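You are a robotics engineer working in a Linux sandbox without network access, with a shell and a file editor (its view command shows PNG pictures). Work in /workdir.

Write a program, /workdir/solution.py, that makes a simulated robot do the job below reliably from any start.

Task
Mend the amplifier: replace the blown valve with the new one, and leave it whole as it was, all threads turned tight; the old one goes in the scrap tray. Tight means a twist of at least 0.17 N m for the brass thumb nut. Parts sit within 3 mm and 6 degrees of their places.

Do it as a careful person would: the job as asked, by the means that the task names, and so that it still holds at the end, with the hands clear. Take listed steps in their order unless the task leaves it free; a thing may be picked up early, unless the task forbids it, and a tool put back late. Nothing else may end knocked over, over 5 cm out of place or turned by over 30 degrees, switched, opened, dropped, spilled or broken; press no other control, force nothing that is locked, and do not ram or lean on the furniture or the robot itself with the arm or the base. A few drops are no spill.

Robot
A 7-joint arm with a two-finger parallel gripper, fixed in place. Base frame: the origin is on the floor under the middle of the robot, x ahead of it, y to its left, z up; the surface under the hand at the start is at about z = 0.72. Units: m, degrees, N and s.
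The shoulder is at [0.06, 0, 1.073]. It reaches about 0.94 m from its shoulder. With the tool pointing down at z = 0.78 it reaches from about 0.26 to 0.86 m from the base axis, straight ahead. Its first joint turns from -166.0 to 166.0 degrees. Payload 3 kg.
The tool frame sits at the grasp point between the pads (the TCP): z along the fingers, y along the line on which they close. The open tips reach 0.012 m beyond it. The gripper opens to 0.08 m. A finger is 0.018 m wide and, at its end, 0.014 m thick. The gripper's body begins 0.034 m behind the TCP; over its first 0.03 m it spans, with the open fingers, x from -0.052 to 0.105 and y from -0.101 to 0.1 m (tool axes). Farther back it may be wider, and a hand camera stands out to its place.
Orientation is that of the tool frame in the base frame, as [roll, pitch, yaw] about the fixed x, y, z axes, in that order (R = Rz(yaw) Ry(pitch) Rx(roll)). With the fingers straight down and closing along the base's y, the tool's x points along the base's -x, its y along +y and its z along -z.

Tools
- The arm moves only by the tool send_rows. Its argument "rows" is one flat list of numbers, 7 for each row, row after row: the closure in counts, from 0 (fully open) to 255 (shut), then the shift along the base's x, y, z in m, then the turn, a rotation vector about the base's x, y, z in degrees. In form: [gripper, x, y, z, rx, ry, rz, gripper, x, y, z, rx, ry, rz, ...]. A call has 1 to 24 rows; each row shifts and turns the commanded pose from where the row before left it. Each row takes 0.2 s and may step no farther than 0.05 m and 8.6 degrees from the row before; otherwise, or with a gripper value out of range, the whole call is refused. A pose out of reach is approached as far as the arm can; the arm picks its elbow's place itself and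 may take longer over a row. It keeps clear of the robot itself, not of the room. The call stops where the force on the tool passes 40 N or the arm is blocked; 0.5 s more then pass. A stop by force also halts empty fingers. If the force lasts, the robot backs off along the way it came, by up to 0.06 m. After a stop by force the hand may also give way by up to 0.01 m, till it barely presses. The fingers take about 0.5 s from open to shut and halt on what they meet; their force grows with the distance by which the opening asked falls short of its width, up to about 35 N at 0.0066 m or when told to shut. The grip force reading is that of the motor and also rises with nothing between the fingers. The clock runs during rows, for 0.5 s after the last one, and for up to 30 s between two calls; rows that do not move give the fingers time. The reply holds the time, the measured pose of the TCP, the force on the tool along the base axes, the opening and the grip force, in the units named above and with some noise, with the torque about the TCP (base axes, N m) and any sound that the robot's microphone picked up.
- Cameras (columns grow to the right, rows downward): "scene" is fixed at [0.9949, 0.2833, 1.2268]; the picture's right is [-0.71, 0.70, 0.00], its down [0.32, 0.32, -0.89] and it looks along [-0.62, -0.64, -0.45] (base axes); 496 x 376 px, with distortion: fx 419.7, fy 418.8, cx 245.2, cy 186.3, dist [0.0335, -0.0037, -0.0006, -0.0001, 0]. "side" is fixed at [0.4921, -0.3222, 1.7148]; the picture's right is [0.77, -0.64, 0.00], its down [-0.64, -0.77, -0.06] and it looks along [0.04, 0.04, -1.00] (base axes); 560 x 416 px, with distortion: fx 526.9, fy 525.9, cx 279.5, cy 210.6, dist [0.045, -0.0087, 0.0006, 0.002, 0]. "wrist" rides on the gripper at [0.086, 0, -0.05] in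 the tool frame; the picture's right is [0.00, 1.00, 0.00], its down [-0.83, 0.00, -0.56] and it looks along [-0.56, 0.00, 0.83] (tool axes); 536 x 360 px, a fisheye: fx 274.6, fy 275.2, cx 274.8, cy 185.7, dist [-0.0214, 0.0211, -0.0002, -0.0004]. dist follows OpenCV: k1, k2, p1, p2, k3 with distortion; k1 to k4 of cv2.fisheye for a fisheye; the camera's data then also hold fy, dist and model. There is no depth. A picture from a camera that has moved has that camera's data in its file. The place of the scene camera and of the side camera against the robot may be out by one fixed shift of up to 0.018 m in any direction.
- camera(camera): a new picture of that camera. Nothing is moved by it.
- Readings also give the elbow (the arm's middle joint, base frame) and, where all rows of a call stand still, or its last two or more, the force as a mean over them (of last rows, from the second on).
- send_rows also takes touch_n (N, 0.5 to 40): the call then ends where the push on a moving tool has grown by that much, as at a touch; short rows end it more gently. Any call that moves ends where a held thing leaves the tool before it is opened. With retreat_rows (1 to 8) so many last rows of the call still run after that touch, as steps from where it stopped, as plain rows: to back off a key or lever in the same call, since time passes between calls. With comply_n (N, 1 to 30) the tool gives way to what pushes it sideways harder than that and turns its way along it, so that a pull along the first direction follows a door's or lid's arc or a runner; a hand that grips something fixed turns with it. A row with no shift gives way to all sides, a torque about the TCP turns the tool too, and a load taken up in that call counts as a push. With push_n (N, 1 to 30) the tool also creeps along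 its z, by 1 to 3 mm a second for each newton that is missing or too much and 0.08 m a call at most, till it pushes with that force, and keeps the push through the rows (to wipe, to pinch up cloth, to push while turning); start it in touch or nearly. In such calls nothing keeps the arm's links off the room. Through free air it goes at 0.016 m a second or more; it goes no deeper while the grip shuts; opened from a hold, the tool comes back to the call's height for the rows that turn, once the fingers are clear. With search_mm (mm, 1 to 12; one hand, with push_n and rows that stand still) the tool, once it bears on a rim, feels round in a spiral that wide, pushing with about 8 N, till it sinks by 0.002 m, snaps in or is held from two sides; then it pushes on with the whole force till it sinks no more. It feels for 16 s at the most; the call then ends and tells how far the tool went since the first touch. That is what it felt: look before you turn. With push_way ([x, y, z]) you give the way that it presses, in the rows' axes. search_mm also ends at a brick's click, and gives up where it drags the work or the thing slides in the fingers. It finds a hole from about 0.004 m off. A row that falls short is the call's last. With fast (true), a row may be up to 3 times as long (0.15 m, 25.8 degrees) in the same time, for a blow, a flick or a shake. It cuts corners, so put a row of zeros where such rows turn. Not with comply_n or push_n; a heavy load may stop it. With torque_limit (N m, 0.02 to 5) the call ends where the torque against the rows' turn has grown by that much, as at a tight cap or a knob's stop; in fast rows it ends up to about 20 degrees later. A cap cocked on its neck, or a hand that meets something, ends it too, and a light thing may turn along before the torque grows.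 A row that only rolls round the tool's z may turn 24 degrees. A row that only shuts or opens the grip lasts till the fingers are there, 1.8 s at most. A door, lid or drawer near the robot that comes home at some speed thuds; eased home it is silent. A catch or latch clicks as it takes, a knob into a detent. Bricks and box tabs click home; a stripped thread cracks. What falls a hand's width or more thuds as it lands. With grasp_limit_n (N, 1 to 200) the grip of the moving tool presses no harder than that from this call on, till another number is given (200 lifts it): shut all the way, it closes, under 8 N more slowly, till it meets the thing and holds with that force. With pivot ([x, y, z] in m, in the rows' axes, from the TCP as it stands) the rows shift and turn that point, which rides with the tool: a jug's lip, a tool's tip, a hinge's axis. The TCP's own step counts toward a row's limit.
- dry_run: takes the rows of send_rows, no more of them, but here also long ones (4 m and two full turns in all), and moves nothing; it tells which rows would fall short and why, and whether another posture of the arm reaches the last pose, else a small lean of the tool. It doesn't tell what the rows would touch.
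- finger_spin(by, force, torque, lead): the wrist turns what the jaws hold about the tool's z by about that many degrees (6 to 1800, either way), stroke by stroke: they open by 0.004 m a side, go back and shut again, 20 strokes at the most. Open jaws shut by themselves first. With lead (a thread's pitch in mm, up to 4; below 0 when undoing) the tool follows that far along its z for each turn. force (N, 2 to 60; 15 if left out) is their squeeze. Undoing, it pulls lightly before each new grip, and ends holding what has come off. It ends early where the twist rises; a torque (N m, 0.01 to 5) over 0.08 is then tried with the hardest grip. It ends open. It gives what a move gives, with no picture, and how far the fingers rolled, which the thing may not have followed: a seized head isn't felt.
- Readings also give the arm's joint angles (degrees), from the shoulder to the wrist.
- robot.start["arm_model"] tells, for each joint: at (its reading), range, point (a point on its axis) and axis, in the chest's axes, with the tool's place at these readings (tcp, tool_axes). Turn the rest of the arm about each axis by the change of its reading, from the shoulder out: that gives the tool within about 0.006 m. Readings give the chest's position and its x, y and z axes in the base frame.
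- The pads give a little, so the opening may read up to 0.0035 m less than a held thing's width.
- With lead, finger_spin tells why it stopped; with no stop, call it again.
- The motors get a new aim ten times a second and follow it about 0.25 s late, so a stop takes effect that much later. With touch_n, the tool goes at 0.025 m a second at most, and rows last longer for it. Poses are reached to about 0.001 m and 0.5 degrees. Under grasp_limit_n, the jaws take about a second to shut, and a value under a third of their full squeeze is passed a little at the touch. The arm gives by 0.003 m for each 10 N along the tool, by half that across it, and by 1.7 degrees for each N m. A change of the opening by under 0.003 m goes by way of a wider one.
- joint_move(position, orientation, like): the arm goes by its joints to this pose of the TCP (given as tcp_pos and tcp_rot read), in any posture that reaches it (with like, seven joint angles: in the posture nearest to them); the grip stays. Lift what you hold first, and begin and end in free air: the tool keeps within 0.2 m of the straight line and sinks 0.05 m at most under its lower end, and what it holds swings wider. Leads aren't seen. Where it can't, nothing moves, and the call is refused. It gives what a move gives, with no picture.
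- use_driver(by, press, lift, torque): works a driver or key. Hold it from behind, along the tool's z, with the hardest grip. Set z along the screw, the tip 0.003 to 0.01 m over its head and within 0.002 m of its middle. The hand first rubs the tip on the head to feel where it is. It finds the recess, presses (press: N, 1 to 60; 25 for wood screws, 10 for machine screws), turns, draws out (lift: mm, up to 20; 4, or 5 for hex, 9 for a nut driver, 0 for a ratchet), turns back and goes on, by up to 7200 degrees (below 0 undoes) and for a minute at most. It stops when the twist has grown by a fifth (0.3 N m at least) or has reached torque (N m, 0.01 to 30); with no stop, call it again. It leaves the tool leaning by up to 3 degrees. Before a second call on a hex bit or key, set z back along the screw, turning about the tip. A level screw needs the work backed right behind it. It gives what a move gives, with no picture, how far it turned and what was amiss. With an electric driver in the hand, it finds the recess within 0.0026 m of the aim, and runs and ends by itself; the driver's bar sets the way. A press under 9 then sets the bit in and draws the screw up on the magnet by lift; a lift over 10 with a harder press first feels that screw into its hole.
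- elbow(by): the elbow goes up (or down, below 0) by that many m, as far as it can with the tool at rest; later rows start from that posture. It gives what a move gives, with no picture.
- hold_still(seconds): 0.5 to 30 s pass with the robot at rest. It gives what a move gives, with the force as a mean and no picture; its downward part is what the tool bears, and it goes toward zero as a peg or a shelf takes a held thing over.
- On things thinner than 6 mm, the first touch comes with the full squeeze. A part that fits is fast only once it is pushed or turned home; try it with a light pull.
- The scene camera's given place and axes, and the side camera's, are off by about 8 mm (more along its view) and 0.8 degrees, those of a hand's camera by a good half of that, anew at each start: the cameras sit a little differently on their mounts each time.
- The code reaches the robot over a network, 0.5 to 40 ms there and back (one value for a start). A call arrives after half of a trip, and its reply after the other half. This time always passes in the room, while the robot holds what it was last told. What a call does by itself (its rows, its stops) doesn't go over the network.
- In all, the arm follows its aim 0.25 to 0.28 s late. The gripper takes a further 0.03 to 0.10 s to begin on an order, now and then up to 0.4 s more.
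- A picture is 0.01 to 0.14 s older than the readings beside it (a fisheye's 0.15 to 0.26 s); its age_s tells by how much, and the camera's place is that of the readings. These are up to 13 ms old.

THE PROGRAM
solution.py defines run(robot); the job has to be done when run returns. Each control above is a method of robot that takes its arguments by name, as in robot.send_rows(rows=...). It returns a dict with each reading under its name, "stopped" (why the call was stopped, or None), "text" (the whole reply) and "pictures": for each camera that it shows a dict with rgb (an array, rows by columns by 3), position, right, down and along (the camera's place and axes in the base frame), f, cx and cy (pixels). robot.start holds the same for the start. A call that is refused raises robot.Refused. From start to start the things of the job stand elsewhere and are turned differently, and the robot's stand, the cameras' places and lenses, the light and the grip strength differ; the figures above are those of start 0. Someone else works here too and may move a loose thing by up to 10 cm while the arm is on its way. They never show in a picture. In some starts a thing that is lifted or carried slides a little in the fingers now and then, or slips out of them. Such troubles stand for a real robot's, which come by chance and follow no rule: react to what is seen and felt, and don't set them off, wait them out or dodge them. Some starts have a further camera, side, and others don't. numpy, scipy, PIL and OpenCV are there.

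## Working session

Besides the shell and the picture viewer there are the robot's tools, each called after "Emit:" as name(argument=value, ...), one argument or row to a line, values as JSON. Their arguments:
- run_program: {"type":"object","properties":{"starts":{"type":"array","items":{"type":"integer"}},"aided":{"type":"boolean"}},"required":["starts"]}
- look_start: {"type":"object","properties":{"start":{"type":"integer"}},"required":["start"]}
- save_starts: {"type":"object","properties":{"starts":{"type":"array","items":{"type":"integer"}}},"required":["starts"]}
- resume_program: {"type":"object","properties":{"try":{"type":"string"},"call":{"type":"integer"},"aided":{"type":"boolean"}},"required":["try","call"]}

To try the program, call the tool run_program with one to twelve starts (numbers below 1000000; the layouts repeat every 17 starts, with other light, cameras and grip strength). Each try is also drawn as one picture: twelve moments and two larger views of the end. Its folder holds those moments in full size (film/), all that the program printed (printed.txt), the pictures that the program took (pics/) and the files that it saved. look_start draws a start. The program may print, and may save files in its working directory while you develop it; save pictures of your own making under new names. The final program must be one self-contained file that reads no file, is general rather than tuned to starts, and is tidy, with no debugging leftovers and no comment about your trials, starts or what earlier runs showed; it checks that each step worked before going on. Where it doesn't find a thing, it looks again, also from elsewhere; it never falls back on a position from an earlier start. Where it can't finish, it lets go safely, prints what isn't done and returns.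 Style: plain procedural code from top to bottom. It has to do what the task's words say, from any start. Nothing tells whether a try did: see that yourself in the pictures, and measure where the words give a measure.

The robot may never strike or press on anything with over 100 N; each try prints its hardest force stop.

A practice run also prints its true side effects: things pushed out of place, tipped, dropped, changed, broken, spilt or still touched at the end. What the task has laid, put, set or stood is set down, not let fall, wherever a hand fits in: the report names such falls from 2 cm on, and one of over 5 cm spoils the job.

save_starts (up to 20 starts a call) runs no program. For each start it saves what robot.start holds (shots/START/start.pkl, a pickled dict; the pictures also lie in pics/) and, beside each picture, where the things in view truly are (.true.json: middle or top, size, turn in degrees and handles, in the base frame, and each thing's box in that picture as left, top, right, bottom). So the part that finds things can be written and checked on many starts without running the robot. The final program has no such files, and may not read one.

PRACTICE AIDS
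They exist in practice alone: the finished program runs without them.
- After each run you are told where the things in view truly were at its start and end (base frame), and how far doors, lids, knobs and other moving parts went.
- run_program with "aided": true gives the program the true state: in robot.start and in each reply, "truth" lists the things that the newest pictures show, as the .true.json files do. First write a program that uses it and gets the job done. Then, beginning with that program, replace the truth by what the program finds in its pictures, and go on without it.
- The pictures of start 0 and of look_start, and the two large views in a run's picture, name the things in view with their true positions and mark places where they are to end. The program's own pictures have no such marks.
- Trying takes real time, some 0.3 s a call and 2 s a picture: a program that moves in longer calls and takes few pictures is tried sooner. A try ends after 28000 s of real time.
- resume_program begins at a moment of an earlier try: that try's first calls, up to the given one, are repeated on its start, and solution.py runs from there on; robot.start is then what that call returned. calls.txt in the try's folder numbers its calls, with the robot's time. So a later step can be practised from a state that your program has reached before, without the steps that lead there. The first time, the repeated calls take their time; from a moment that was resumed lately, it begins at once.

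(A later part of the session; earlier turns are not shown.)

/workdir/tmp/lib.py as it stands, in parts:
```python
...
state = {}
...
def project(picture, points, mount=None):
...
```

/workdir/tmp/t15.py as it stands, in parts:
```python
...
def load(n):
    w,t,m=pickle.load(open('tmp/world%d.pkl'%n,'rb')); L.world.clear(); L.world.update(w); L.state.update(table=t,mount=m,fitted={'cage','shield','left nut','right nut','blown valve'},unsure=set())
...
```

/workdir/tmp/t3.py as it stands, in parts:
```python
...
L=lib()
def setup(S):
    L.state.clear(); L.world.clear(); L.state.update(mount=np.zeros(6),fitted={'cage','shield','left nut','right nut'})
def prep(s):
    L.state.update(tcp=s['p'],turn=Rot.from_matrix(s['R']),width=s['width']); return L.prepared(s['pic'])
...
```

```bash
cd /workdir; cat src/g_steps.py dev/dbg.py dev/x1.py
```

```text
# ---------------------------------------------------------------- turning the nuts

def nut_room(name):
    """A nut's grip point, a lean that clears the cage, the best yaw, and the two ends of a stroke."""
    point, choices = grip_point(name, seat_of(name)), []
    yaws = bearing(point) + np.arange(-115.0, 206.0, 5.0)
    for rank, lean in enumerate((-30.0, -26.0, -22.0, 38.0, 45.0, 52.0)):
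        arm = np.array([min(arm_room(point + rise * UP, yaw, lean) for rise in (0.0, 0.05)) for yaw in yaws])
        gaps = np.array([[clearance(point + push * heading(yaw), yaw, lean, 0.038, (name,), above=point[2] + 0.002) if room > 3.0 else 0.0
                          for push in (0.0, -0.009, 0.009)] for yaw, room in zip(yaws, arm)])
        values = 1000.0 * np.minimum(gaps.min(axis=1), 0.003) + 0.5 * np.minimum(arm, 18.0) - 0.2 * rank
        labels, count = ndimage.label(gaps[:, 0] > 0.0015)
        for span in (np.flatnonzero(labels == label) for label in range(1, count + 1)):
            best = max(span, key=lambda index: values[index] - 0.1 * abs(index - span.mean()))
            choices += [(values[best] + 1.5 * min(len(span), 8), lean, yaws[span], yaws[best])] if len(span) > 2 else []
    if not choices:
        raise Trouble(f"there is no room for the hand at the {name}")
    _, lean, span, yaw = max(choices, key=lambda one: one[0])
    return point, lean, yaw, max(span[0], span.mean() - 18.0), min(span[-1], span.mean() + 18.0)


def roll_nut(name, point, yaw, lean, rounds):
    """Roll a nut between the loose pads, stroking it with each in turn: about five rounds undo it by a turn."""
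    along, across = 0.009 * np.sign(rounds) * heading(yaw), 0.0036 * heading(yaw + 90.0)
    settle(point + np.clip(0.0002 * (state["rolled"][name] + rounds / 2), 0.0, THREAD) * UP, yaw, lean, 0.0008)
    state["rolled"][name] += rounds
    strokes = [row(width=0.027), row(along - across)]
    strokes += [row(-2 * along), row(2 * across), row(2 * along), row(-2 * across)] * abs(rounds)
    if not send(strokes + [row(across - along)]):
        raise Trouble(f"the hand was stopped at the {name}")


def regrip_nut(name, point, yaw, lean):
    """Turn the open jaws round a nut to a yaw and shut them; gives the grip point as the jaws have centred it."""
    jaws(0.034)
    move(point, yaw, lean)
    settle(point, yaw, lean)
    jaws(0.0)
    if not is_held(name):
        raise Trouble(f"the fingers did not close on the {name}")
    return centred(point)


def centred(point):
    """The point, moved along the jaws' line to where the gripped thing has drawn the hand."""
    across = heading(state["yaw"] + 90.0)
    return point + across * ((state["tcp"] - point) @ across)


def twist_nut(degrees):
    """Turn the gripped nut clockwise in small steps; true once it holds well over the twist asked for."""
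    twists, count = [], max(4, int(degrees / 5.0))
    for _ in range(count):
        if not shift((0.0, 0.0, 0.0), (0.0, 0.0, -degrees / count)):
            raise Trouble("the hand was stopped at the nut")
        twists.append(state["reply"]["torque"][2])
        if len(twists) > 2 and min(twists[-3:]) > 0.2 and np.mean(twists[-3:]) > 0.29:
            return True
    return False


# ---------------------------------------------------------------- the steps of the job

def take_off_nut(name):
    if name not in state["fitted"]:
        return find(name)
    check_amplifier()
    point, lean, yaw, low, high = nut_room(name)
    grasp(name, point, low, lean)
    point = centred(point)
    shift((0.0, 0.0, 0.0), (0.0, 0.0, high - low))
    jaws(0.034)
    move(point, yaw, lean)
    while state["rolled"][name] < 25:
        roll_nut(name, point, yaw, lean, 5)
    for _ in range(8):
        roll_nut(name, point, yaw, lean, 3)
        regrip_nut(name, point + THREAD * UP, yaw, lean)
        before = force_now()[2]
        shift(0.003 * UP, step=0.001)
        if force_now()[2] - before > -3.0:
            lift(name, thing(state["tcp"] - GRIPS["nut"][0] * UP, yaw))
            return park(name, lean)
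        shift(-0.003 * UP)
        jaws(0.034)
    raise Trouble(f"the {name} does not come off")


def take_out(name, lean=0.0):
    """Lift a part off the amplifier."""
    check_amplifier()
    place = seat_of(name)
    grasp(name, grip_point(name, place), grip_yaw(name, place, lean), lean)
    lift(name, place)


def take_off(name):
    if name not in state["fitted"]:
        return find(name)
    take_out(name)
    park(name, 0.0)


def tray_pose(name, leans):
    """A place in the tray that the hand reaches, with its yaw and the first of the leans that serves."""
    tray = world["tray"]
    spots = local(tray, block(np.arange(-0.03, 0.031, 0.015), (-0.015, 0.0, 0.015), (0.004,)))
    for lean in leans:
        for spot in sorted(spots, key=lambda one: apart(one, tray["at"])):
            point = spot + GRIPS["valve"][0] * UP
            yaw = roomiest(name, point, all_round(bearing(spot)), lean, 12.0)
            if yaw is not None:
                return thing(spot, yaw), yaw, lean
    raise Trouble("the tray is out of reach")


def scrap(name):
    if "tray" in state["unsure"]:
        find("tray")
    place, yaw, lean = tray_pose(name, (0.0, -10.0, -20.0, -30.0))
    if name in state["fitted"]:
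        take_out(name, lean)
    else:
        fetch(name, lean)
    travel(grip_point(name, place) + 0.07 * UP, yaw, lean)
    confirm("tray")
    set_down(name, place, yaw, lean)


def put_on(name):
    if name in state["fitted"]:
        take_off(name)
    check_amplifier()
    fetch(name)
    seat(name, grip_yaw(name, seat_of(name)), 0.0)
    if abs(top_height(name)) > 0.003:
        raise Trouble(f"the {name} does not sit right")


def put_on_nut(name):
    check_amplifier()
    point, lean, yaw, low, high = nut_room(name)
    if name not in state["fitted"]:
        fetch(name, lean)
        seat(name, yaw, lean)
        state["rolled"][name] = 33
    grasp(name, point + np.clip(0.0002 * state["rolled"][name], 0.0, THREAD) * UP, yaw, lean)
    point = centred(point)
    jaws(0.034)
    while state["rolled"][name] > 3:
        roll_nut(name, point, yaw, lean, -5)
    for _ in range(8):
        roll_nut(name, point, yaw, lean, -4)
        regrip_nut(name, point, high, lean)
        tight = twist_nut(high - low)
        jaws(0.034)
        move(point, yaw, lean)
        if tight:
            jaws(0.04)
            shift(0.045 * UP, step=0.012)
            return
    raise Trouble(f"the {name} does not come tight")


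def let_go():
    """Leave the hand empty and clear after a step went wrong."""
    name = state.get("held")
    if name and is_held(name):
        shift(max(0.0, TABLE + DECK + sum(GRIPS[kind(name)][::4]) - state["tcp"][2]) * UP, step=0.005)
    if name and is_held(name):
        try:
            return park(name)
        except Trouble:
            if is_held(name):
                touch_down(0.3)
    if name:
        world[name] = thing(at_height(state["tcp"], TABLE))
        state["unsure"].add(name)
    state.pop("held", None)
    state.pop("load", None)
    jaws(min(0.08, max(state["width"] + 0.015, 0.035)))
    shift(max(0.0, TABLE + 0.18 - state["tcp"][2]) * UP, step=0.01)


def run(robot):
    state.clear()
    world.clear()
    state.update(robot=robot, closure=0.0, mount=np.zeros(6), unsure=set(), rolled={"left nut": 0, "right nut": 0},
                 fitted={"left nut", "right nut", "cage", "shield", "blown valve"})
    note(robot.start)
    steps = [(survey, "parts", "find"), (take_off_nut, "left nut", "take off"), (take_off_nut, "right nut", "take off"),
             (take_off, "cage", "take off"), (take_off, "shield", "take off"), (scrap, "blown valve", "scrap"),
             (put_on, "new valve", "put in"), (put_on, "shield", "put on"), (put_on, "cage", "put on"),
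             (put_on_nut, "left nut", "do up"), (put_on_nut, "right nut", "do up")]
    for number, (step, name, _) in enumerate(steps):
        for _ in range(5):
            try:
                step(name)
                break
            except (Trouble, robot.Refused) as trouble:
                print(f"Trouble: {trouble}.")
                let_go()
        else:
            print("Not done: " + ", ".join(f"{verb} the {part}" for _, part, verb in steps[number:]) + ".")
            return
    travel(at_height(SHOULDER + 0.48 * heading(bearing(state["tcp"])), 1.05), bearing(state["tcp"]))
    print("The amplifier is mended.")

# ---------------------------------------------------------------- dev only
import pickle, time, traceback
np.set_printoptions(precision=4,suppress=True,linewidth=200)
def log(*a):
    with open('log.txt','a') as f: print(*a,file=f)
def brief(tag,ref=None):
    r=state['reply']; ex=[l for l in r['text'].split('\n') if not l.startswith(('t:','tcp','contact_f','torque','gripper_w','finger_f','joint','elbow','chest','mean f','stops so'))]; ex=[l.replace('the force on the tool changed by as much as was asked','touch').replace('stopped in row','row').split(';')[0].split(' (the read')[0] for l in ex]
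    p=np.round((state['tcp']-ref)*1000,1) if ref is not None else state['tcp']
    log(tag,'t%.0f'%r['t'],'c%d'%_calls[0],p,'y%.0f l%.0f'%(state['yaw'],state['lean']),'F',r.get('mean force',r['contact_force']),'Tz',r['torque'][2],'w',r['gripper_width'],'q6 %.0f'%r['joint angles'][5],[e[:110] for e in ex] or '')
_shots=[0]; _calls=[0]; _stack=[]
def _pl(p): return '(%.4f %.4f %.3f y%.1f%s)'%(*p['at'],p['yaw'],' L'*p['lying'])
_TN={'cage':'valve cage','shield':'valve shield','left nut':'brass thumb nut','right nut':'brass thumb nut','tray':'scrap tray','holder':'spare valve holder','amplifier':'valve cage'}
def _err(name,p):
    T=[t for t in state.get('truth') or [] if t['name']==_TN.get(name,name)]
    if name=='amplifier':
        T=[t for t in state.get('truth') or [] if t['name']=='practice amplifier']
        if not T: return ''
        e=(p['at']-T[0]['centre'])*1000; return 'e %.1f %.1f y%.1f'%(e@heading(p['yaw']),e@heading(p['yaw']+90),wrap(p['yaw']-T[0]['yaw']))
    if not T: return ''
    t=min(T,key=lambda t:apart(t.get('centre',t.get('top')),p['at'])); c=t.get('centre',t.get('top')); e=(p['at']-c)*1000
    return 'e %.1f %.1f tz %.3f tilt %s'%(e[0],e[1],c[2],t.get('tilt',0))
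def take_picture():
    r=state['robot'].camera(camera='wrist'); pic=dict(r['pictures']['wrist']); _calls[0]+=1
    if 'truth' in r: state['truth']=r['truth']
    name='w%03d'%_shots[0]; _shots[0]+=1
    pickle.dump(dict(pic=pic,p=state['tcp'],R=state['turn'].as_matrix(),width=state['width'],truth=r.get('truth'),tag='/'.join(_stack),mount=state.get('mount'),world={k:dict(v) for k,v in world.items()},t=state['reply']['t'],
        extra={k:state[k] for k in ('fitted','load','foot','held','tint','unsure') if k in state}),open(name+'.pkl','wb'))
    cv2.imwrite(name+'.png',pic['rgb'][:,:,::-1])
    state['shot']=name
    p=prepared(pic); state['last']=p
    return p
def _wrap(name,before=None,after=None):
    fn=globals()[name]
    def inner(*a,**k):
        _stack.append(name+(':'+a[0] if a and isinstance(a[0],str) else ''))
        try:
            if before: before(*a,**k)
            r=fn(*a,**k)
            if after: after(r,*a,**k)
            return r
        except Trouble as e:
            if not getattr(e,'seen',0): e.seen=1; brief('!! %s: %s'%('/'.join(_stack),e))
            raise
        finally: _stack.pop()
    globals()[name]=inner
for _n in ('survey','take_off_nut','take_off','scrap','put_on','put_on_nut','stand_up','find'):
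    _wrap(_n,lambda n,_n=_n: log('==',_n,n,'t%.0f'%state['reply']['t'],'c%d'%_calls[0],'real %.0f'%(time.time()-state.setdefault('t0',time.time()))))
_wrap('let_go',lambda:brief('let_go'))
def _sent(r,rows,**k):
    _calls[0]+=(len(rows)+23)//24
    t=state['reply']['text']
    if 'heard' in t or (not r and 'touch_n' not in k) or 'search_mm' in k: brief('   send')
_send=send
def send(rows,**k):
    r=_send(rows,**k); _sent(r,rows,**k); return r
_wrap('candidates',None,lambda r,pics,name,*a: log('  cand',name,state['shot'],' '.join('%.2f%s'%(v,_pl(p)) for v,p in r[:3])))
_wrap('inspect',None,lambda r,name,*a: log('  inspect',name,r,r and _pl(world[name]),r and _err(name,world[name])))
_wrap('check_amplifier',None,lambda r: log('  amp',state['shot'],_pl(world['amplifier']),'%.2f'%fit_of(r,'amplifier',world['amplifier']),_err('amplifier',world['amplifier'])))
_wrap('find_amplifier',None,lambda r: log('  amp',_pl(world['amplifier']),_err('amplifier',world['amplifier']),'mount',state['mount'][:3]*1000,np.degrees(state['mount'][3:])))
_confirm=confirm
def confirm(name):
    try: _confirm(name)
    finally:
        v,p=snap([state['last']],name,world[name]); log('  confirm',name,state['shot'],'%.2f near %.2f at %.1f'%(fit_of([state['last']],name,world[name]),v,1000*apart(p['at'],world[name]['at'])),_err(name,world[name]),
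            ('held '+_err(state['held'],thing(state['tcp']+state['turn'].apply(state['foot'])))+' foot z %.3f'%(state['tcp']+state['turn'].apply(state['foot']))[2]) if 'held' in state else '')
_wrap('confirm')
_wrap('grasp',None,lambda r,name,point,*a: brief('  grasped',point))
_wrap('lift',None,lambda r,*a: brief('  lifted'))
_wrap('release',lambda name,place: brief('  release '+_pl(place),place['at']-state['turn'].apply(state['foot'])))
_wrap('nut_room',None,lambda r,n: log('  nut_room',np.round(r[1:])))
_wrap('regrip_nut',None,lambda r,name,point,*a: brief('  regrip',point))
_wrap('force_now',None,lambda r: log('  force',r))
_wrap('top_height',None,lambda r,n: log('  top %.1f'%(1000*r)))
for _n in ('travel','park','set_down','seat','roll_nut'): _wrap(_n)
def _touched(r,*a):
    if any(s.startswith('seat') for s in _stack):
        name=state['held']; d=(state['tcp']+state['turn'].apply(state['foot'])-seat_of(name)['at'])*1000
        log('   hop',r,'x %.1f y %.1f z %.1f'%(d@heading(state['yaw']),d@heading(state['yaw']+90),d[2]),state['reply']['contact_force'],state['reply']['torque'])
_wrap('touch_down',None,_touched)
_shift=shift
def shift(by,turn=(0.0,0.0,0.0),*a,**k):
    r=_shift(by,turn,*a,**k)
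    if turn[2]<0: state.setdefault('tw',[]).append(state['reply']['torque'][2])
    return r
_wrap('twist_nut',None,lambda r,d: log('  twist',r,state.pop('tw',None)))
def _extra(r,name,*a):
    if EXTRA and not world[name]['lying'] and name!='new valve':
        keep=dict(world[name]); log('  (extra look)',_pl(keep)); inspect(name,keep['at']+(.012,.01,0)); world[name]=keep
_wrap('park',None,_extra)
EXTRA=True
_run=run
def run(robot):
    try: _run(robot)
    except Exception: log(traceback.format_exc()); print('CRASH',traceback.format_exc()[-300:])
    log('END t',state['reply']['t'],'real %.0f'%(time.time()-state['t0']))
EXTRA=False
def _all(tag):
    take_picture(); T=state['truth']; out=[]
    for t in T:
        c=t.get('centre')
        if c is None or t['name'] in ('tall output valve','brass thumb nut','valve shield','blown valve','valve cage') or t['name']==_TN.get(state.get('held'),state.get('held')): continue
        o=state.setdefault('seen',{}).get(t['name'])
        if o is not None and apart(o,c)>.004 and t['name']!='new valve': out.append('MOVED %s %s->%s'%(t['name'],o,c))
        state['seen'][t['name']]=c
    if 'held' in state: f=state['tcp']+state['turn'].apply(state['foot']); out.append(tag+' '+_err(state['held'],thing(f))+' want %.3f'%(f[2]+.028))
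    if out: log('   ',*out)
_sd=set_down
def set_down(name,place,yaw,lean):
    goal=place['at']-attitude(yaw,lean).apply(state['foot']); travel(goal+.04*UP,yaw,lean); _all('arrive'); _sd(name,place,yaw,lean)
def run(robot):
    state.clear(); world.clear(); state.update(robot=robot,closure=0.0,mount=np.zeros(6),unsure=set(),fitted={"left nut","right nut","cage","shield","blown valve"}); note(robot.start)
    survey('parts'); home=world['new valve']['at'].copy()
    for k in range(6):
        try:
            fetch('new valve'); _all('lifted')
            travel(at_height(state['tcp'],.9),state['yaw']); 
            world['ghost shield']=thing(at_height(state['tcp'],TABLE)+(0,0,-.055)); park('new valve'); del world['ghost shield']
        except Trouble as e:
            world.pop('ghost shield',None); let_go()
        if state['reply']['t']>210: break
    high_view(bearing(world['amplifier']['at'])); _all('end')
```

```bash
cd /workdir; for d in runs/035_start*; do echo "--- $d"; grep -E "MOVED|lifted e|arrive|!!|left the tool|stand_up|heard" $d/log.txt | cut -c1-130 | awk '{$1=$1};1' | paste -sd'|' | cut -c1-900; done
```

```text
--- runs/035_start28
lifted e -0.4 -0.0 tz 0.786 tilt 1 want 0.787|arrive e -0.4 -0.3 tz 0.788 tilt 1 want 0.788|lifted e 0.0 -0.2 tz 0.788 tilt 0 want 0.788|arrive e 0.3 -0.1 tz 0.789 tilt 0 want 0.789|lifted e -0.4 -0.1 tz 0.788 tilt 0 want 0.788|arrive e -0.1 -0.4 tz 0.785 tilt 1 want 0.785|lifted e -0.2 -0.7 tz 0.788 tilt 0 want 0.788|arrive e -0.2 0.5 tz 0.789 tilt 1 want 0.789|lifted e 0.0 -0.4 tz 0.784 tilt 0 want 0.791|arrive e -0.2 -0.2 tz 0.781 tilt 1 want 0.787|lifted e -0.2 -0.3 tz 0.789 tilt 0 want 0.789|arrive e 0.4 0.1 tz 0.789 tilt 0 want 0.788
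--- runs/035_start49
== stand_up new valve t39 c23 real 63|arrive e 1.9 -1.7 tz 0.771 tilt 90 want 0.789|== stand_up new valve t90 c51 real 131|arrive e 1.3 -1.4 tz 0.791 tilt 5 want 0.788|lifted e 0.8 -0.4 tz 0.789 tilt 0 want 0.789|arrive e 1.1 -0.3 tz 0.788 tilt 1 want 0.790|lifted e 0.7 -0.6 tz 0.788 tilt 0 want 0.788|arrive e 0.7 -0.9 tz 0.788 tilt 0 want 0.789|lifted e 1.0 -1.0 tz 0.789 tilt 1 want 0.789|arrive e 1.0 -0.8 tz 0.787 tilt 0 want 0.787
--- runs/035_start50
lifted e 0.6 0.5 tz 0.788 tilt 0 want 0.788|arrive e 0.7 -0.1 tz 0.788 tilt 1 want 0.788|lifted e -0.0 0.7 tz 0.788 tilt 0 want 0.788|arrive e 0.3 0.3 tz 0.787 tilt 0 want 0.787|lifted e -0.0 0.9 tz 0.788 tilt 2 want 0.788|arrive e 0.3 1.2 tz 0.788 tilt 2 want 0.788|lifted e 0.5 0.6 tz 0.789 tilt 0 want 0.788|arrive e 0.4 0.8 tz 0.788 tilt 0 want 0.788|lifted e 0.1 0.4 tz 0.788 tilt 0 want 0.788|arrive e 0.0 -0.2 tz 0.790 tilt 0 want 0.790
--- runs/035_start51
lifted e -0.7 -0.1 tz 0.788 tilt 1 want 0.788|arrive e -0.2 -0.4 tz 0.788 tilt 1 want 0.788|lifted e -0.5 -0.6 tz 0.787 tilt 1 want 0.787|arrive e -0.3 -1.1 tz 0.788 tilt 1 want 0.788|lifted e -0.8 0.3 tz 0.788 tilt 0 want 0.788|arrive e -0.5 -0.6 tz 0.789 tilt 0 want 0.789|lifted e -0.1 -0.1 tz 0.787 tilt 1 want 0.788|arrive e -0.5 -0.5 tz 0.788 tilt 1 want 0.788|lifted e 0.1 -0.7 tz 0.788 tilt 0 want 0.788|arrive e 0.3 0.2 tz 0.787 tilt 0 want 0.787|lifted e 0.2 0.4 tz 0.788 tilt 0 want 0.788|arrive e 0.1 0.4 tz 0.787 tilt 0 want 0.787
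--- runs/035_start52
lifted e -0.4 -0.0 tz 0.789 tilt 1 want 0.789|arrive e -0.4 -0.1 tz 0.785 tilt 0 want 0.784|lifted e -0.1 -0.2 tz 0.788 tilt 0 want 0.788|arrive e -0.3 -0.3 tz 0.790 tilt 0 want 0.790|lifted e -0.4 -0.0 tz 0.788 tilt 0 want 0.788|arrive e 0.3 -0.2 tz 0.788 tilt 0 want 0.788|lifted e 0.0 -0.2 tz 0.789 tilt 0 want 0.789|arrive e 0.6 0.5 tz 0.789 tilt 0 want 0.789|lifted e -0.0 0.2 tz 0.788 tilt 1 want 0.788|arrive e 0.2 -0.0 tz 0.789 tilt 1 want 0.789
--- runs/035_start53
lifted e -0.2 -0.3 tz 0.789 tilt 0 want 0.789|arrive e -0.7 -0.0 tz 0.787 tilt 0 want 0.787|lifted e -0.5 -0.4 tz 0.788 tilt 1 want 0.788|arrive e -0.8 -0.7 tz 0.788 tilt 1 want 0.788|lifted e -0.4 -0.2 tz 0.788 tilt 2 want 0.788|arrive e -0.5 -0.4 tz 0.788 tilt 1 want 0.788|lifted e -0.2 -0.2 tz 0.788 tilt 1 want 0.787|arrive e -0.6 -0.4 tz 0.789 tilt 1 want 0.789|lifted e -0.3 -0.8 tz 0.787 tilt 2 want 0.787|arrive e 0.5 -0.0 tz 0.789 tilt 2 want 0.788
--- runs/035_start54
lifted e -0.3 -0.0 tz 0.788 tilt 1 want 0.788|arrive e -0.3 0.5 tz 0.788 tilt 1 want 0.788|lifted e -0.5 0.0 tz 0.787 tilt 1 want 0.788|arrive e 0.2 0.4 tz 0.789 tilt 0 want 0.789|lifted e 0.6 0.1 tz 0.788 tilt 0 want 0.787|arrive e 0.1 -0.0 tz 0.788 tilt 0 want 0.787|lifted e -0.2 0.7 tz 0.788 tilt 0 want 0.788|arrive e 0.1 -0.1 tz 0.788 tilt 0 want 0.788|lifted e 0.3 0.1 tz 0.789 tilt 0 want 0.789|arrive e -0.3 0.3 tz 0.788 tilt 0 want 0.788|lifted e 0.6 0.2 tz 0.789 tilt 0 want 0.789|arrive e 0.8 0.7 tz 0.788 tilt 0 want 0.787
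--- runs/035_start55
== stand_up new valve t41 c25 real 71|!! stand_up:new valve/grasp:new valve/confirm:new valve: the new valve is not where it was t45 c27 [0.2739 0.2251 0.7802] y129 l48|== stand_up new valve t70 c41 real 110|!! stand_up:new valve/grasp:new valve/confirm:new valve: the new valve is not where it was t73 c43 [0.2563 0.2396 0.7806] y135 l48|lifted e -0.6 -0.1 tz 0.796 tilt 0 want 0.796|arrive e -0.0 0.1 tz 0.788 tilt 0 want 0.787|lifted e -0.2 -0.4 tz 0.786 tilt 0 want 0.789|arrive e 0.2 -0.2 tz 0.787 tilt 0 want 0.789
--- runs/035_start56
lifted e -0.8 -0.3 tz 0.788 tilt 1 want 0.788|arrive e -0.5 0.3 tz 0.787 tilt 1 want 0.787|lifted e -0.8 0.2 tz 0.788 tilt 1 want 0.789|arrive e -1.1 -0.0 tz 0.788 tilt 1 want 0.788|lifted e -0.6 0.5 tz 0.787 tilt 0 want 0.787|arrive e 0.1 -0.4 tz 0.786 tilt 1 want 0.786|lifted e -0.5 -0.4 tz 0.789 tilt 1 want 0.789|arrive e -1.1 0.3 tz 0.789 tilt 0 want 0.789|lifted e -0.3 0.1 tz 0.788 tilt 1 want 0.788|arrive e -0.5 0.1 tz 0.788 tilt 1 want 0.788
--- runs/035_start57
lifted e 0.0 0.5 tz 0.788 tilt 0 want 0.788|arrive e -0.9 0.2 tz 0.789 tilt 0 want 0.789|lifted e -0.4 0.3 tz 0.788 tilt 0 want 0.788|arrive e -0.3 0.3 tz 0.788 tilt 1 want 0.788|lifted e -0.3 -0.5 tz 0.789 tilt 0 want 0.789|arrive e -0.3 -0.2 tz 0.790 tilt 0 want 0.790|lifted e 0.0 0.9 tz 0.788 tilt 0 want 0.788|arrive e 0.4 -0.3 tz 0.789 tilt 1 want 0.789|lifted e -0.4 0.0 tz 0.788 tilt 0 want 0.788|arrive e 0.5 -0.3 tz 0.787 tilt 0 want 0.787
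--- runs/035_start58
== stand_up new valve t34 c21 real 59|arrive e -0.7 -0.7 tz 0.790 tilt 1 want 0.790|lifted e 0.1 0.6 tz 0.788 tilt 0 want 0.788|arrive e 1.1 0.0 tz 0.790 tilt 0 want 0.790|lifted e 1.0 -0.3 tz 0.787 tilt 0 want 0.788|arrive e 0.7 -0.5 tz 0.787 tilt 0 want 0.788|lifted e 1.1 0.0 tz 0.787 tilt 0 want 0.787|arrive e 0.7 0.1 tz 0.788 tilt 0 want 0.788|lifted e 0.7 -1.1 tz 0.788 tilt 0 want 0.788|arrive e 1.0 -1.0 tz 0.788 tilt 0 want 0.788
--- runs/035_start59
lifted e -0.7 -0.1 tz 0.789 tilt 0 want 0.789|arrive e -0.3 -0.0 tz 0.788 tilt 0 want 0.788|lifted e -0.6 0.4 tz 0.787 tilt 0 want 0.787|arrive e 0.1 -0.2 tz 0.789 tilt 0 want 0.789|lifted e -0.6 0.5 tz 0.789 tilt 0 want 0.789|arrive e -0.6 -0.2 tz 0.787 tilt 1 want 0.787|lifted e -0.1 -0.2 tz 0.789 tilt 0 want 0.789|arrive e 0.1 0.4 tz 0.787 tilt 0 want 0.787|lifted e -0.0 0.5 tz 0.789 tilt 0 want 0.789|arrive e 0.5 0.2 tz 0.789 tilt 0 want 0.788|lifted e 1.0 0.3 tz 0.789 tilt 0 want 0.789|arrive e 0.6 -0.2 tz 0.789 tilt 0 want 0.789
```

```bash
cd /workdir; head -40 runs/035_start55/log.txt | cut -c1-200; cat dev/data.py; cat tmp/t3.py | head -40; cat dev/mont.py
```

```text
== survey parts t0 c0 real -0
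  cand amplifier w003 0.85(0.6567 0.3334 0.720 y273.0) 0.58(0.7272 0.3379 0.720 y93.0) 0.30(0.6912 0.3409 0.720 y111.0)
  amp (0.6536 0.3318 0.720 y273.7) e 0.3 -30.5 y-0.3 mount [-0.0262  1.1757 -5.025 ] [ 0.5012 -0.0826 -0.2368]
  cand tray w006 1.22(0.8501 0.1293 0.720 y113.0)
  cand holder w006 0.91(0.4541 0.5223 0.720 y23.0) 0.53(0.7826 0.6228 0.720 y26.0) 0.17(0.9041 0.7458 0.720 y76.0)
  cand new valve w006 0.44(0.2373 0.2725 0.720 y135.0 L) 0.26(0.7706 0.1968 0.720 y0.0) 0.24(0.2606 0.2808 0.720 y0.0)
== find new valve t19 c13 real 37
  cand new valve w008 0.50(0.3050 0.1932 0.720 y135.0 L) 0.49(0.2409 0.2552 0.720 y135.0 L) 0.43(0.2935 0.2030 0.720 y138.0 L)
  cand new valve w010 0.49(0.2817 0.2149 0.720 y129.0 L) 0.46(0.2975 0.1974 0.720 y138.0 L) 0.39(0.2337 0.2629 0.720 y135.0 L)
  inspect new valve True (0.2817 0.2149 0.720 y129.0 L) e -204.3 -281.1 tz 0.756 tilt 0
== find tray t34 c21 real 60
  cand tray w012 1.22(0.8501 0.1293 0.720 y113.0)
  inspect tray True (0.8515 0.1293 0.720 y112.4) e 0.5 -0.7 tz 0.724 tilt 0
== stand_up new valve t41 c25 real 71
  confirm new valve w013 0.15 near 0.26 at 6.0 e -204.3 -281.1 tz 0.756 tilt 0 
!! stand_up:new valve/grasp:new valve/confirm:new valve: the new valve is not where it was t45 c27 [0.2739 0.2251 0.7802] y129 l48 F [0.13, 0.45, -0.42] Tz 0.02 w 0.0443 q6 61 
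let_go t45 c27 [0.2739 0.2251 0.7802] y129 l48 F [0.13, 0.45, -0.42] Tz 0.02 w 0.0443 q6 61 
== find new valve t50 c29 real 80
  cand new valve w015 0.57(0.3394 0.1556 0.720 y135.0 L) 0.49(0.2775 0.2197 0.720 y135.0 L) 0.42(0.2499 0.2434 0.720 y132.0 L)
  cand new valve w017 0.49(0.2572 0.2414 0.720 y135.0 L) 0.42(0.2909 0.2059 0.720 y132.0 L) 0.40(0.3242 0.1734 0.720 y135.0 L)
  cand new valve w019 0.52(0.2649 0.2311 0.720 y135.0 L) 0.49(0.2829 0.2131 0.720 y129.0 L) 0.42(0.3318 0.1630 0.720 y135.0 L)
  inspect new valve True (0.2649 0.2311 0.720 y135.0 L) e -221.1 -264.9 tz 0.756 tilt 0
== stand_up new valve t70 c41 real 110
  confirm new valve w020 0.15 near 0.29 at 6.0 e -221.1 -264.9 tz 0.756 tilt 0 
!! stand_up:new valve/grasp:new valve/confirm:new valve: the new valve is not where it was t73 c43 [0.2563 0.2396 0.7806] y135 l48 F [0.57, -0.03, -0.56] Tz -0.01 w 0.044 q6 72 
let_go t73 c43 [0.2563 0.2396 0.7806] y135 l48 F [0.57, -0.03, -0.56] Tz -0.01 w 0.044 q6 72 
== find new valve t78 c45 real 118
  cand new valve w022 0.52(0.2896 0.2048 0.720 y135.0 L) 0.51(0.2716 0.2228 0.720 y135.0 L) 0.43(0.3286 0.1658 0.720 y135.0 L)
  cand new valve w024 0.58(0.3462 0.1475 0.720 y135.0 L) 0.52(0.2944 0.2036 0.720 y135.0 L) 0.38(0.2578 0.2363 0.720 y132.0 L)
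  cand new valve w026 0.42(0.4029 0.0931 0.720 y135.0 L) 0.41(0.2691 0.2285 0.720 y132.0 L) 0.36(0.3290 0.1706 0.720 y138.0 L)
  inspect new valve False False False
  cand new valve w029 0.46(0.3103 0.2015 0.720 y135.0 L) 0.39(0.2343 0.2755 0.720 y135.0 L) 0.34(0.3206 0.1968 0.720 y0.0)
  cand new valve w031 0.53(0.2791 0.2183 0.720 y135.0 L) 0.36(0.2188 0.2807 0.720 y138.0 L) 0.22(0.3009 0.2061 0.720 y159.0 L)
  cand new valve w033 0.51(0.3398 0.1560 0.720 y135.0 L) 0.49(0.2828 0.2130 0.720 y135.0 L) 0.44(0.2963 0.1998 0.720 y138.0 L)
  cand new valve w035 0.47(0.2535 0.2437 0.720 y135.0 L) 0.38(0.3205 0.1757 0.720 y135.0 L) 0.37(0.2910 0.2065 0.720 y138.0 L)
  inspect new valve False False False
  cand new valve w037 0.49(0.2829 0.2132 0.720 y135.0 L) 0.47(0.2390 0.2592 0.720 y135.0 L) 0.40(0.1730 0.3252 0.720 y135.0 L)
  cand new valve w039 0.57(0.3406 0.1539 0.720 y135.0 L) 0.48(0.2877 0.2089 0.720 y135.0 L) 0.44(0.2596 0.2349 0.720 y135.0 L)
  cand new valve w041 0.49(0.2524 0.2456 0.720 y135.0 L) 0.41(0.2921 0.2041 0.720 y132.0 L) 0.38(0.3244 0.1736 0.720 y135.0 L)
  inspect new valve False False False
import glob,pickle,numpy as np,sys,importlib,subprocess
FULL=sorted([d for d in glob.glob('/workdir/runs/0[23]*_start*') if len(glob.glob(d+'/w008.pkl'))==1 and int(d.split('/')[-1][:3])<=32],key=lambda d:int(d.split('start')[-1])%17)
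SURVEY=sorted([d for d in glob.glob('/workdir/runs/03[01]_start*') if d not in FULL],key=lambda d:int(d.split('start')[-1])%17)
def num(d): return int(d.split('start')[-1])
def shots(d): return [pickle.load(open(f,'rb')) for f in sorted(glob.glob(d+'/w*.pkl'))]
def truth(S,name):
    out=[]
    for s in S:
        for t in s['truth'] or []:
            if t['name']==name and 'centre' in t and all(np.abs(np.subtract(t['centre'],u['centre'])).max()>.003 for u in out): out.append(t)
    return out
def lib():
    import types
    m=types.ModuleType('sol'); src=''.join(open(f).read() for f in sorted(glob.glob('/workdir/src/*.py')))
    open('/workdir/tmp/lib.py','w').write(src); exec(compile(src,'/workdir/tmp/lib.py','exec'),m.__dict__); return m
import sys; sys.path.insert(0,'dev')
from data import *
import cv2, cam, time
from scipy.spatial.transform import Rotation as Rot
L=lib()
def setup(S):
    L.state.clear(); L.world.clear(); L.state.update(mount=np.zeros(6),fitted={'cage','shield','left nut','right nut'})
def prep(s):
    L.state.update(tcp=s['p'],turn=Rot.from_matrix(s['R']),width=s['width']); return L.prepared(s['pic'])
def amp_truth(S):
    xs={'valve cage':[0],'valve shield':[-.044],'tall output valve':[.004,.044],'brass thumb nut':[-.106,.106]}
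    c=truth(S,'valve cage')[0]; h=L.heading(c['yaw']); X=[];P=[]
    for n,x in xs.items():
        for t in truth(S,n):
            a=(np.array(t['centre'])-c['centre'])@h; X.append(min(x,key=lambda v:abs(v-a))); P.append(t['centre'][:2])
    a=truth(S,'practice amplifier')[0]
    k=np.polyfit(X,P,1); return L.thing([*k[1],.72],L.direction(k[0]))
if __name__=='__main__':
  for d in FULL:
    S=shots(d); setup(S); T=amp_truth(S); P=[prep(s) for s in S]; t0=time.time()
    place=L.thing(T['at']+(.003,-.003,0),T['yaw']+2)
    place,q=L.refine(P[1:2]+P[3:6],'amplifier',place,(12,8,5,3,2,1.5),True)
    e=(place['at']-T['at'])*1000
    print(num(d),'err x %.2f y %.2f yaw %.2f q %.2f'%(e@L.heading(T['yaw']),e@L.heading(T['yaw']+90),place['yaw']-T['yaw'],q),(L.state['mount'][:3]*1000).round(1),np.degrees(L.state['mount'][3:]).round(2),'%.1fs'%(time.time()-t0))
    pickle.dump((L.state['mount'],place),open('tmp/cal%d.pkl'%num(d),'wb'))
import sys,cv2,numpy as np
# usage: mont.py out cols scale files...   (file may end with :x0,y0,x1,y1)
out=sys.argv[1]; cols=int(sys.argv[2]); sc=float(sys.argv[3]); ims=[]
for f in sys.argv[4:]:
    crop=None
    if ':' in f: f,c=f.split(':'); crop=[int(v) for v in c.split(',')]
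    im=cv2.imread(f)
    if crop: im=im[crop[1]:crop[3],crop[0]:crop[2]]
    im=cv2.resize(im,None,fx=sc,fy=sc,interpolation=cv2.INTER_CUBIC if sc>1 else cv2.INTER_AREA)
    cv2.putText(im,f.split('/')[-1][:-4],(3,14),0,0.5,(0,255,255),1)
    ims.append(im)
H=max(i.shape[0] for i in ims); W=max(i.shape[1] for i in ims)
ims=[cv2.copyMakeBorder(i,0,H-i.shape[0],0,W-i.shape[1],0) for i in ims]
while len(ims)%cols: ims.append(np.zeros_like(ims[0]))
cv2.imwrite(out,np.vstack([np.hstack(ims[i:i+cols]) for i in range(0,len(ims),cols)]))
```

```bash
cd /workdir; python3 dev/mont.py tmp/m.png 3 0.75 runs/035_start55/w00{1,2,3,7,8}.png runs/035_start55/w010.png; grep -n "inspect new valve True" runs/035_start55/log.txt | tail -1; tail -25 runs/035_start55/log.txt | cut -c1-150 | head -12
```

```text
45:  inspect new valve True (0.4858 0.4955 0.728 y0.0) e -0.2 -0.5 tz 0.756 tilt 0
  cand new valve w031 0.53(0.2791 0.2183 0.720 y135.0 L) 0.36(0.2188 0.2807 0.720 y138.0 L) 0.22(0.3009 0.2061 0.720 y159.0 L)
  cand new valve w033 0.51(0.3398 0.1560 0.720 y135.0 L) 0.49(0.2828 0.2130 0.720 y135.0 L) 0.44(0.2963 0.1998 0.720 y138.0 L)
  cand new valve w035 0.47(0.2535 0.2437 0.720 y135.0 L) 0.38(0.3205 0.1757 0.720 y135.0 L) 0.37(0.2910 0.2065 0.720 y138.0 L)
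  inspect new valve False False False
  cand new valve w037 0.49(0.2829 0.2132 0.720 y135.0 L) 0.47(0.2390 0.2592 0.720 y135.0 L) 0.40(0.1730 0.3252 0.720 y135.0 L)
  cand new valve w039 0.57(0.3406 0.1539 0.720 y135.0 L) 0.48(0.2877 0.2089 0.720 y135.0 L) 0.44(0.2596 0.2349 0.720 y135.0 L)
  cand new valve w041 0.49(0.2524 0.2456 0.720 y135.0 L) 0.41(0.2921 0.2041 0.720 y132.0 L) 0.38(0.3244 0.1736 0.720 y135.0 L)
  inspect new valve False False False
  cand new valve w043 0.44(0.2913 0.2065 0.720 y135.0 L) 0.12(0.3056 0.2088 0.720 y0.0)
  inspect new valve False False False
  cand new valve w045 0.66(0.4871 0.4953 0.728 y0.0) 0.32(0.5208 0.4992 0.720 y18.0 L) 0.16(0.5323 0.5088 0.720 y63.0 L)
  cand new valve w047 0.57(0.4871 0.4953 0.728 y0.0) 0.34(0.5063 0.5118 0.720 y126.0 L) 0.24(0.5096 0.5031 0.720 y18.0 L)
```

View /workdir/tmp/m.png

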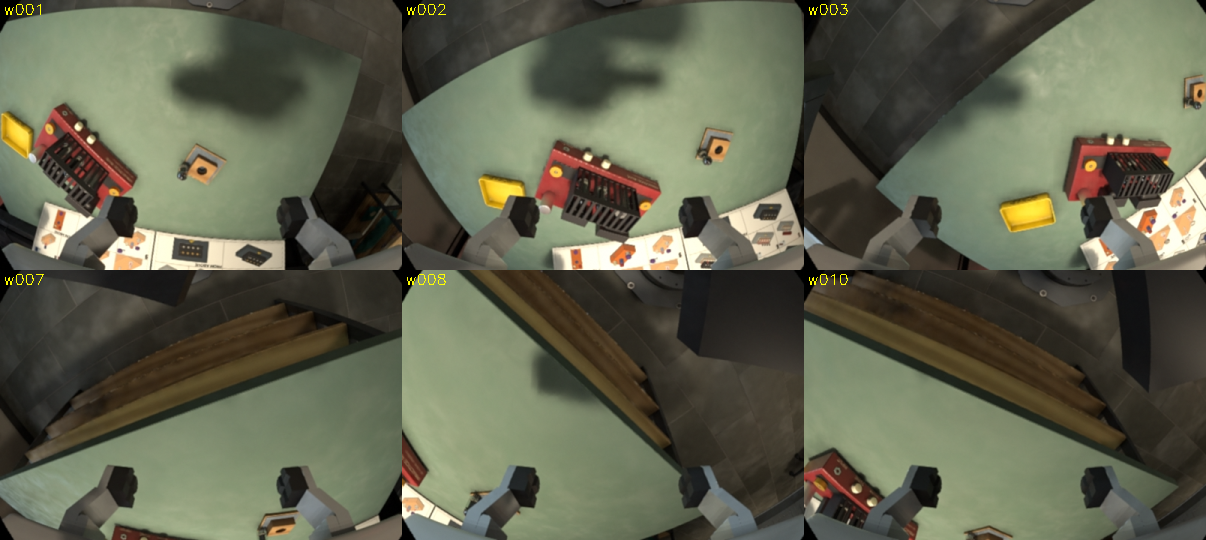

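```bash
cd /workdir; cat > tmp/t20.py <<'E'
import glob,pickle,numpy as np,json
for d in sorted(glob.glob('runs/02[89]_*')+glob.glob('runs/03[0-5]_*')):
    seen={}; out=[]; done=False
    for f in sorted(glob.glob(d+'/w*.pkl')):
        s=pickle.load(open(f,'rb'))
        if 'held' in (s.get('extra') or {}) and s['extra']['held']=='new valve': done=True
        for t in s['truth'] or []:
            if 'centre' not in t or t['name'] in('tall output valve','brass thumb nut','valve shield','blown valve','valve cage'): continue
            if t['name']=='new valve' and done: continue
            o=seen.get(t['name'])
            if o is not None and np.linalg.norm(np.subtract(o,t['centre']))>.006: out.append('%s %s %s->%s %s'%(f[-8:-4],t['name'],o,t['centre'],s.get('tag','')[:30]))
            seen[t['name']]=t['centre']
    if out: print(d,out[:3])
print(seen.keys())
E
python3 tmp/t20.py | cut -c1-330; ls runs/035_start55 | grep -v '^w0'; cat runs/035_start28/printed.txt | head
```

```text
runs/033_start32 ['w013 practice amplifier [0.747, 0.375, 0.775]->[0.762, 0.382, 0.775] take_off_nut:left nut/grasp:le']
runs/034_start32 ['w032 new valve [0.585, 0.434, 0.731]->[0.557, 0.331, 0.731] put_on:new valve/stand_up:new ', 'w035 new valve [0.557, 0.331, 0.731]->[0.561, 0.31, 0.731] put_on:new valve/stand_up:new ', 'w046 new valve [0.56, 0.311, 0.731]->[0.54, 0.309, 0.748] put_on:new valve/stand_up:new ']
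dict_keys(['practice amplifier', 'new valve', 'scrap tray', 'boom microphone', 'spare valve holder', 'pedal leaflet', 'pickup leaflet'])
calls.txt
film
film.png
log.txt
pics
printed.txt
solution.py
```

```bash
cd /workdir; cat > tmp/t21.py <<'E'
import sys; sys.path.insert(0,'tmp')
from t3 import *
rows=[]; meta=[]
for d in sorted(glob.glob('runs/03[45]_*')):
    for f in sorted(glob.glob(d+'/w*.pkl')):
        s=pickle.load(open(f,'rb'))
        T=[t for t in s['truth'] or [] if t['name']=='new valve' and t.get('tilt',0)>60]
        if not T or 'inspect' not in s['tag'] or 'new valve' not in s['tag'] or 'held' in s['extra']: continue
        meta.append((f,T[0]))
print(len(meta)); print(meta[0][1])
for f,t in meta:
    s=pickle.load(open(f,'rb')); setup(None); L.state.update(mount=s['mount'],tint=s['extra']['tint']); P=prep(s)
    c=np.array(t['centre']); px=L.project(P,c[None])[0]
    im=cv2.getRectSubPix(s['pic']['rgb'],(110,110),tuple(map(float,px))); im=cv2.resize(im,None,fx=1.8,fy=1.8,interpolation=cv2.INTER_CUBIC)[:,:,::-1].copy()
    cv2.putText(im,f[14:-4],(3,14),0,0.45,(0,255,255),1); rows.append(im)
while len(rows)%6: rows.append(rows[0]*0)
cv2.imwrite('tmp/m.png',np.vstack([np.hstack(rows[i:i+6]) for i in range(0,len(rows),6)]))
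E
python3 tmp/t21.py
```

```text
16
{'name': 'new valve', 'centre': [0.585, 0.434, 0.731], 'size': [0.022, 0.022, 0.056], 'yaw': -136.0, 'tilt': 90, 'foot_top_z': [0.715, 0.746]}
```

View /workdir/tmp/m.png

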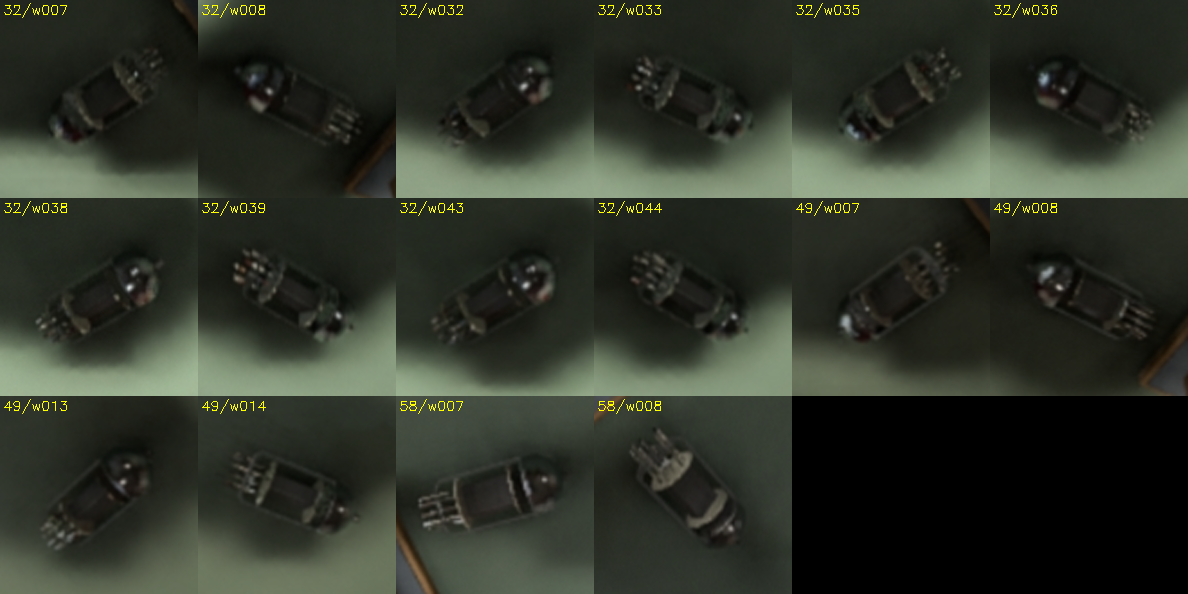

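```bash
cd /workdir; for s in 0 32; do awk '/== put_on new valve/{f=1} /== put_on cage/{f=0} f' runs/034_start$s/log.txt | grep -E "hop|send|release|top|confirm amp" | tail -11 | cut -c1-210; echo; done; grep -n "heard" runs/034_start0/log.txt | cut -c1-220 | head -12
```

```text
  confirm amplifier w032 0.61 near 0.68 at 1.5 e -0.4 -30.0 y-0.3 held e -0.3 -1.5 tz 0.838 tilt 1 foot z 0.809
   send t392 c217 [ 0.5813 -0.1958  0.8124] y-106 l0 F [-0.9, -1.0, 1.4] Tz 0.03 w 0.0213 q6 40 ['heard: snap', 'row 24: touch']
   hop True x 0.4 y 0.2 z -0.5 [-0.9, -1.0, 1.4] [-0.03, -0.01, 0.03]
  release (0.5813 -0.1950 0.769 y283.7) t392 c217 [ 0.1 -0.5 -0.5] y-106 l0 F [-0.9, -1.0, 1.4] Tz 0.03 w 0.0213 q6 40 ['heard: snap', 'row 24: touch']
  top 0.0
  confirm amplifier w035 0.65 near 0.65 at 0.0 e -0.4 -29.9 y-0.2 held e -0.3 0.5 tz 0.870 tilt 0 foot z 0.839
   send t436 c242 [ 0.5809 -0.1955  0.8173] y-31 l0 F [-0.1, -0.6, -3.3] Tz -0.01 w 0.0298 q6 35 ['heard: snap', 'row 18: touch']
   hop True x -0.2 y -0.8 z 0.1 [-0.1, -0.6, -3.3] [0.0, -0.06, -0.01]
  release (0.5814 -0.1950 0.768 y283.8) t436 c242 [-0.6 -0.6  0.1] y-31 l0 F [-0.1, -0.6, -3.3] Tz -0.01 w 0.0298 q6 35 ['heard: snap', 'row 18: touch']
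  top -0.4

  release (0.5607 0.3090 0.720 y122.0 L) t508 c281 [ 0.   0.  -0.3] y122 l-0 F [0.1, 0.4, 0.8] Tz 0.02 w 0.0212 q6 24 ['row 2: touch']
  release (0.5396 0.3098 0.720 y216.2) t573 c319 [ 0.   0.  -1.1] y217 l-42 F [0.0, 0.6, 0.6] Tz 0.0 w 0.021 q6 92 ['row 5: touch']
  confirm amplifier w049 0.68 near 0.71 at 1.5 e -0.8 -30.3 y0.2 held e -1.1 0.2 tz 0.837 tilt 0 foot z 0.809
   hop False x 0.3 y 1.0 z -0.9 [-3.3, -0.4, 12.6] [-0.05, 0.06, -0.03]
  release (0.7108 0.4151 0.769 y271.2) t639 c353 [ 1.   0.2 -0.9] y-59 l-0 F [-3.3, -0.4, 12.6] Tz -0.03 w 0.0212 q6 59 
  top 0.0
  confirm amplifier w052 0.64 near 0.68 at 1.5 e -1.2 -30.6 y0.1 held e -0.1 0.6 tz 0.869 tilt 0 foot z 0.838
   send t688 c383 [0.7104 0.4156 0.817 ] y-44 l0 F [-0.3, 2.4, -1.1] Tz 0.02 w 0.0299 q6 58 ['heard: snap', 'row 19: touch']
   hop True x 0.1 y -0.1 z -0.1 [-0.3, 2.4, -1.1] [0.06, 0.03, 0.02]
  release (0.7105 0.4156 0.768 y271.1) t688 c383 [ 0.  -0.2 -0.1] y-44 l0 F [-0.3, 2.4, -1.1] Tz 0.02 w 0.0299 q6 58 ['heard: snap', 'row 19: touch']
  top -0.3

52:   send t293 c161 [ 0.5807 -0.1953  0.837 ] y-31 l-1 F [-0.2, -0.3, -1.1] Tz -0.02 w 0.03 q6 35 ['heard: pop']
62:   send t332 c183 [ 0.5808 -0.1949  0.8331] y-106 l-0 F [0.9, -0.2, 0.4] Tz -0.02 w 0.0213 q6 44 ['heard: pop']
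72:   send t392 c217 [ 0.5813 -0.1958  0.8124] y-106 l0 F [-0.9, -1.0, 1.4] Tz 0.03 w 0.0213 q6 40 ['heard: snap', 'row 24: touch']
74:  release (0.5813 -0.1950 0.769 y283.7) t392 c217 [ 0.1 -0.5 -0.5] y-106 l0 F [-0.9, -1.0, 1.4] Tz 0.03 w 0.0213 q6 40 ['heard: snap', 'row 24: touch']
82:   send t436 c242 [ 0.5809 -0.1955  0.8173] y-31 l0 F [-0.1, -0.6, -3.3] Tz -0.01 w 0.0298 q6 35 ['heard: snap', 'row 18: touch']
84:  release (0.5814 -0.1950 0.768 y283.8) t436 c242 [-0.6 -0.6  0.1] y-31 l0 F [-0.1, -0.6, -3.3] Tz -0.01 w 0.0298 q6 35 ['heard: snap', 'row 18: touch']
```

```bash
cd /workdir; for s in 0 32; do grep -A4 "extra look" runs/034_start$s/log.txt | grep -E "cand shield|inspect shield" | cut -c1-160; done; python3 - <<'E'
import glob,pickle
for s in (0,32):
    print([f[-8:-4] for f in sorted(glob.glob('/workdir/runs/034_start%d/w*.pkl'%s)) if 'inspect:shield' in pickle.load(open(f,'rb'))['tag']])
E
```

```text
  cand shield w026 0.30(0.4567 -0.1719 0.720 y111.0 L) 0.28(0.4461 -0.1287 0.720 y0.0) 0.21(0.4714 -0.1445 0.720 y60.0 L)
  inspect shield False False False
  cand shield w026 0.71(0.4409 0.2689 0.720 y0.0) 0.16(0.4582 0.3087 0.720 y135.0 L) 0.11(0.4784 0.2640 0.720 y18.0 L)
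  inspect shield True (0.4413 0.2697 0.720 y-43.7) e -0.7 0.7 tz 0.751 tilt 0
['w025', 'w026']
['w025', 'w026']
```

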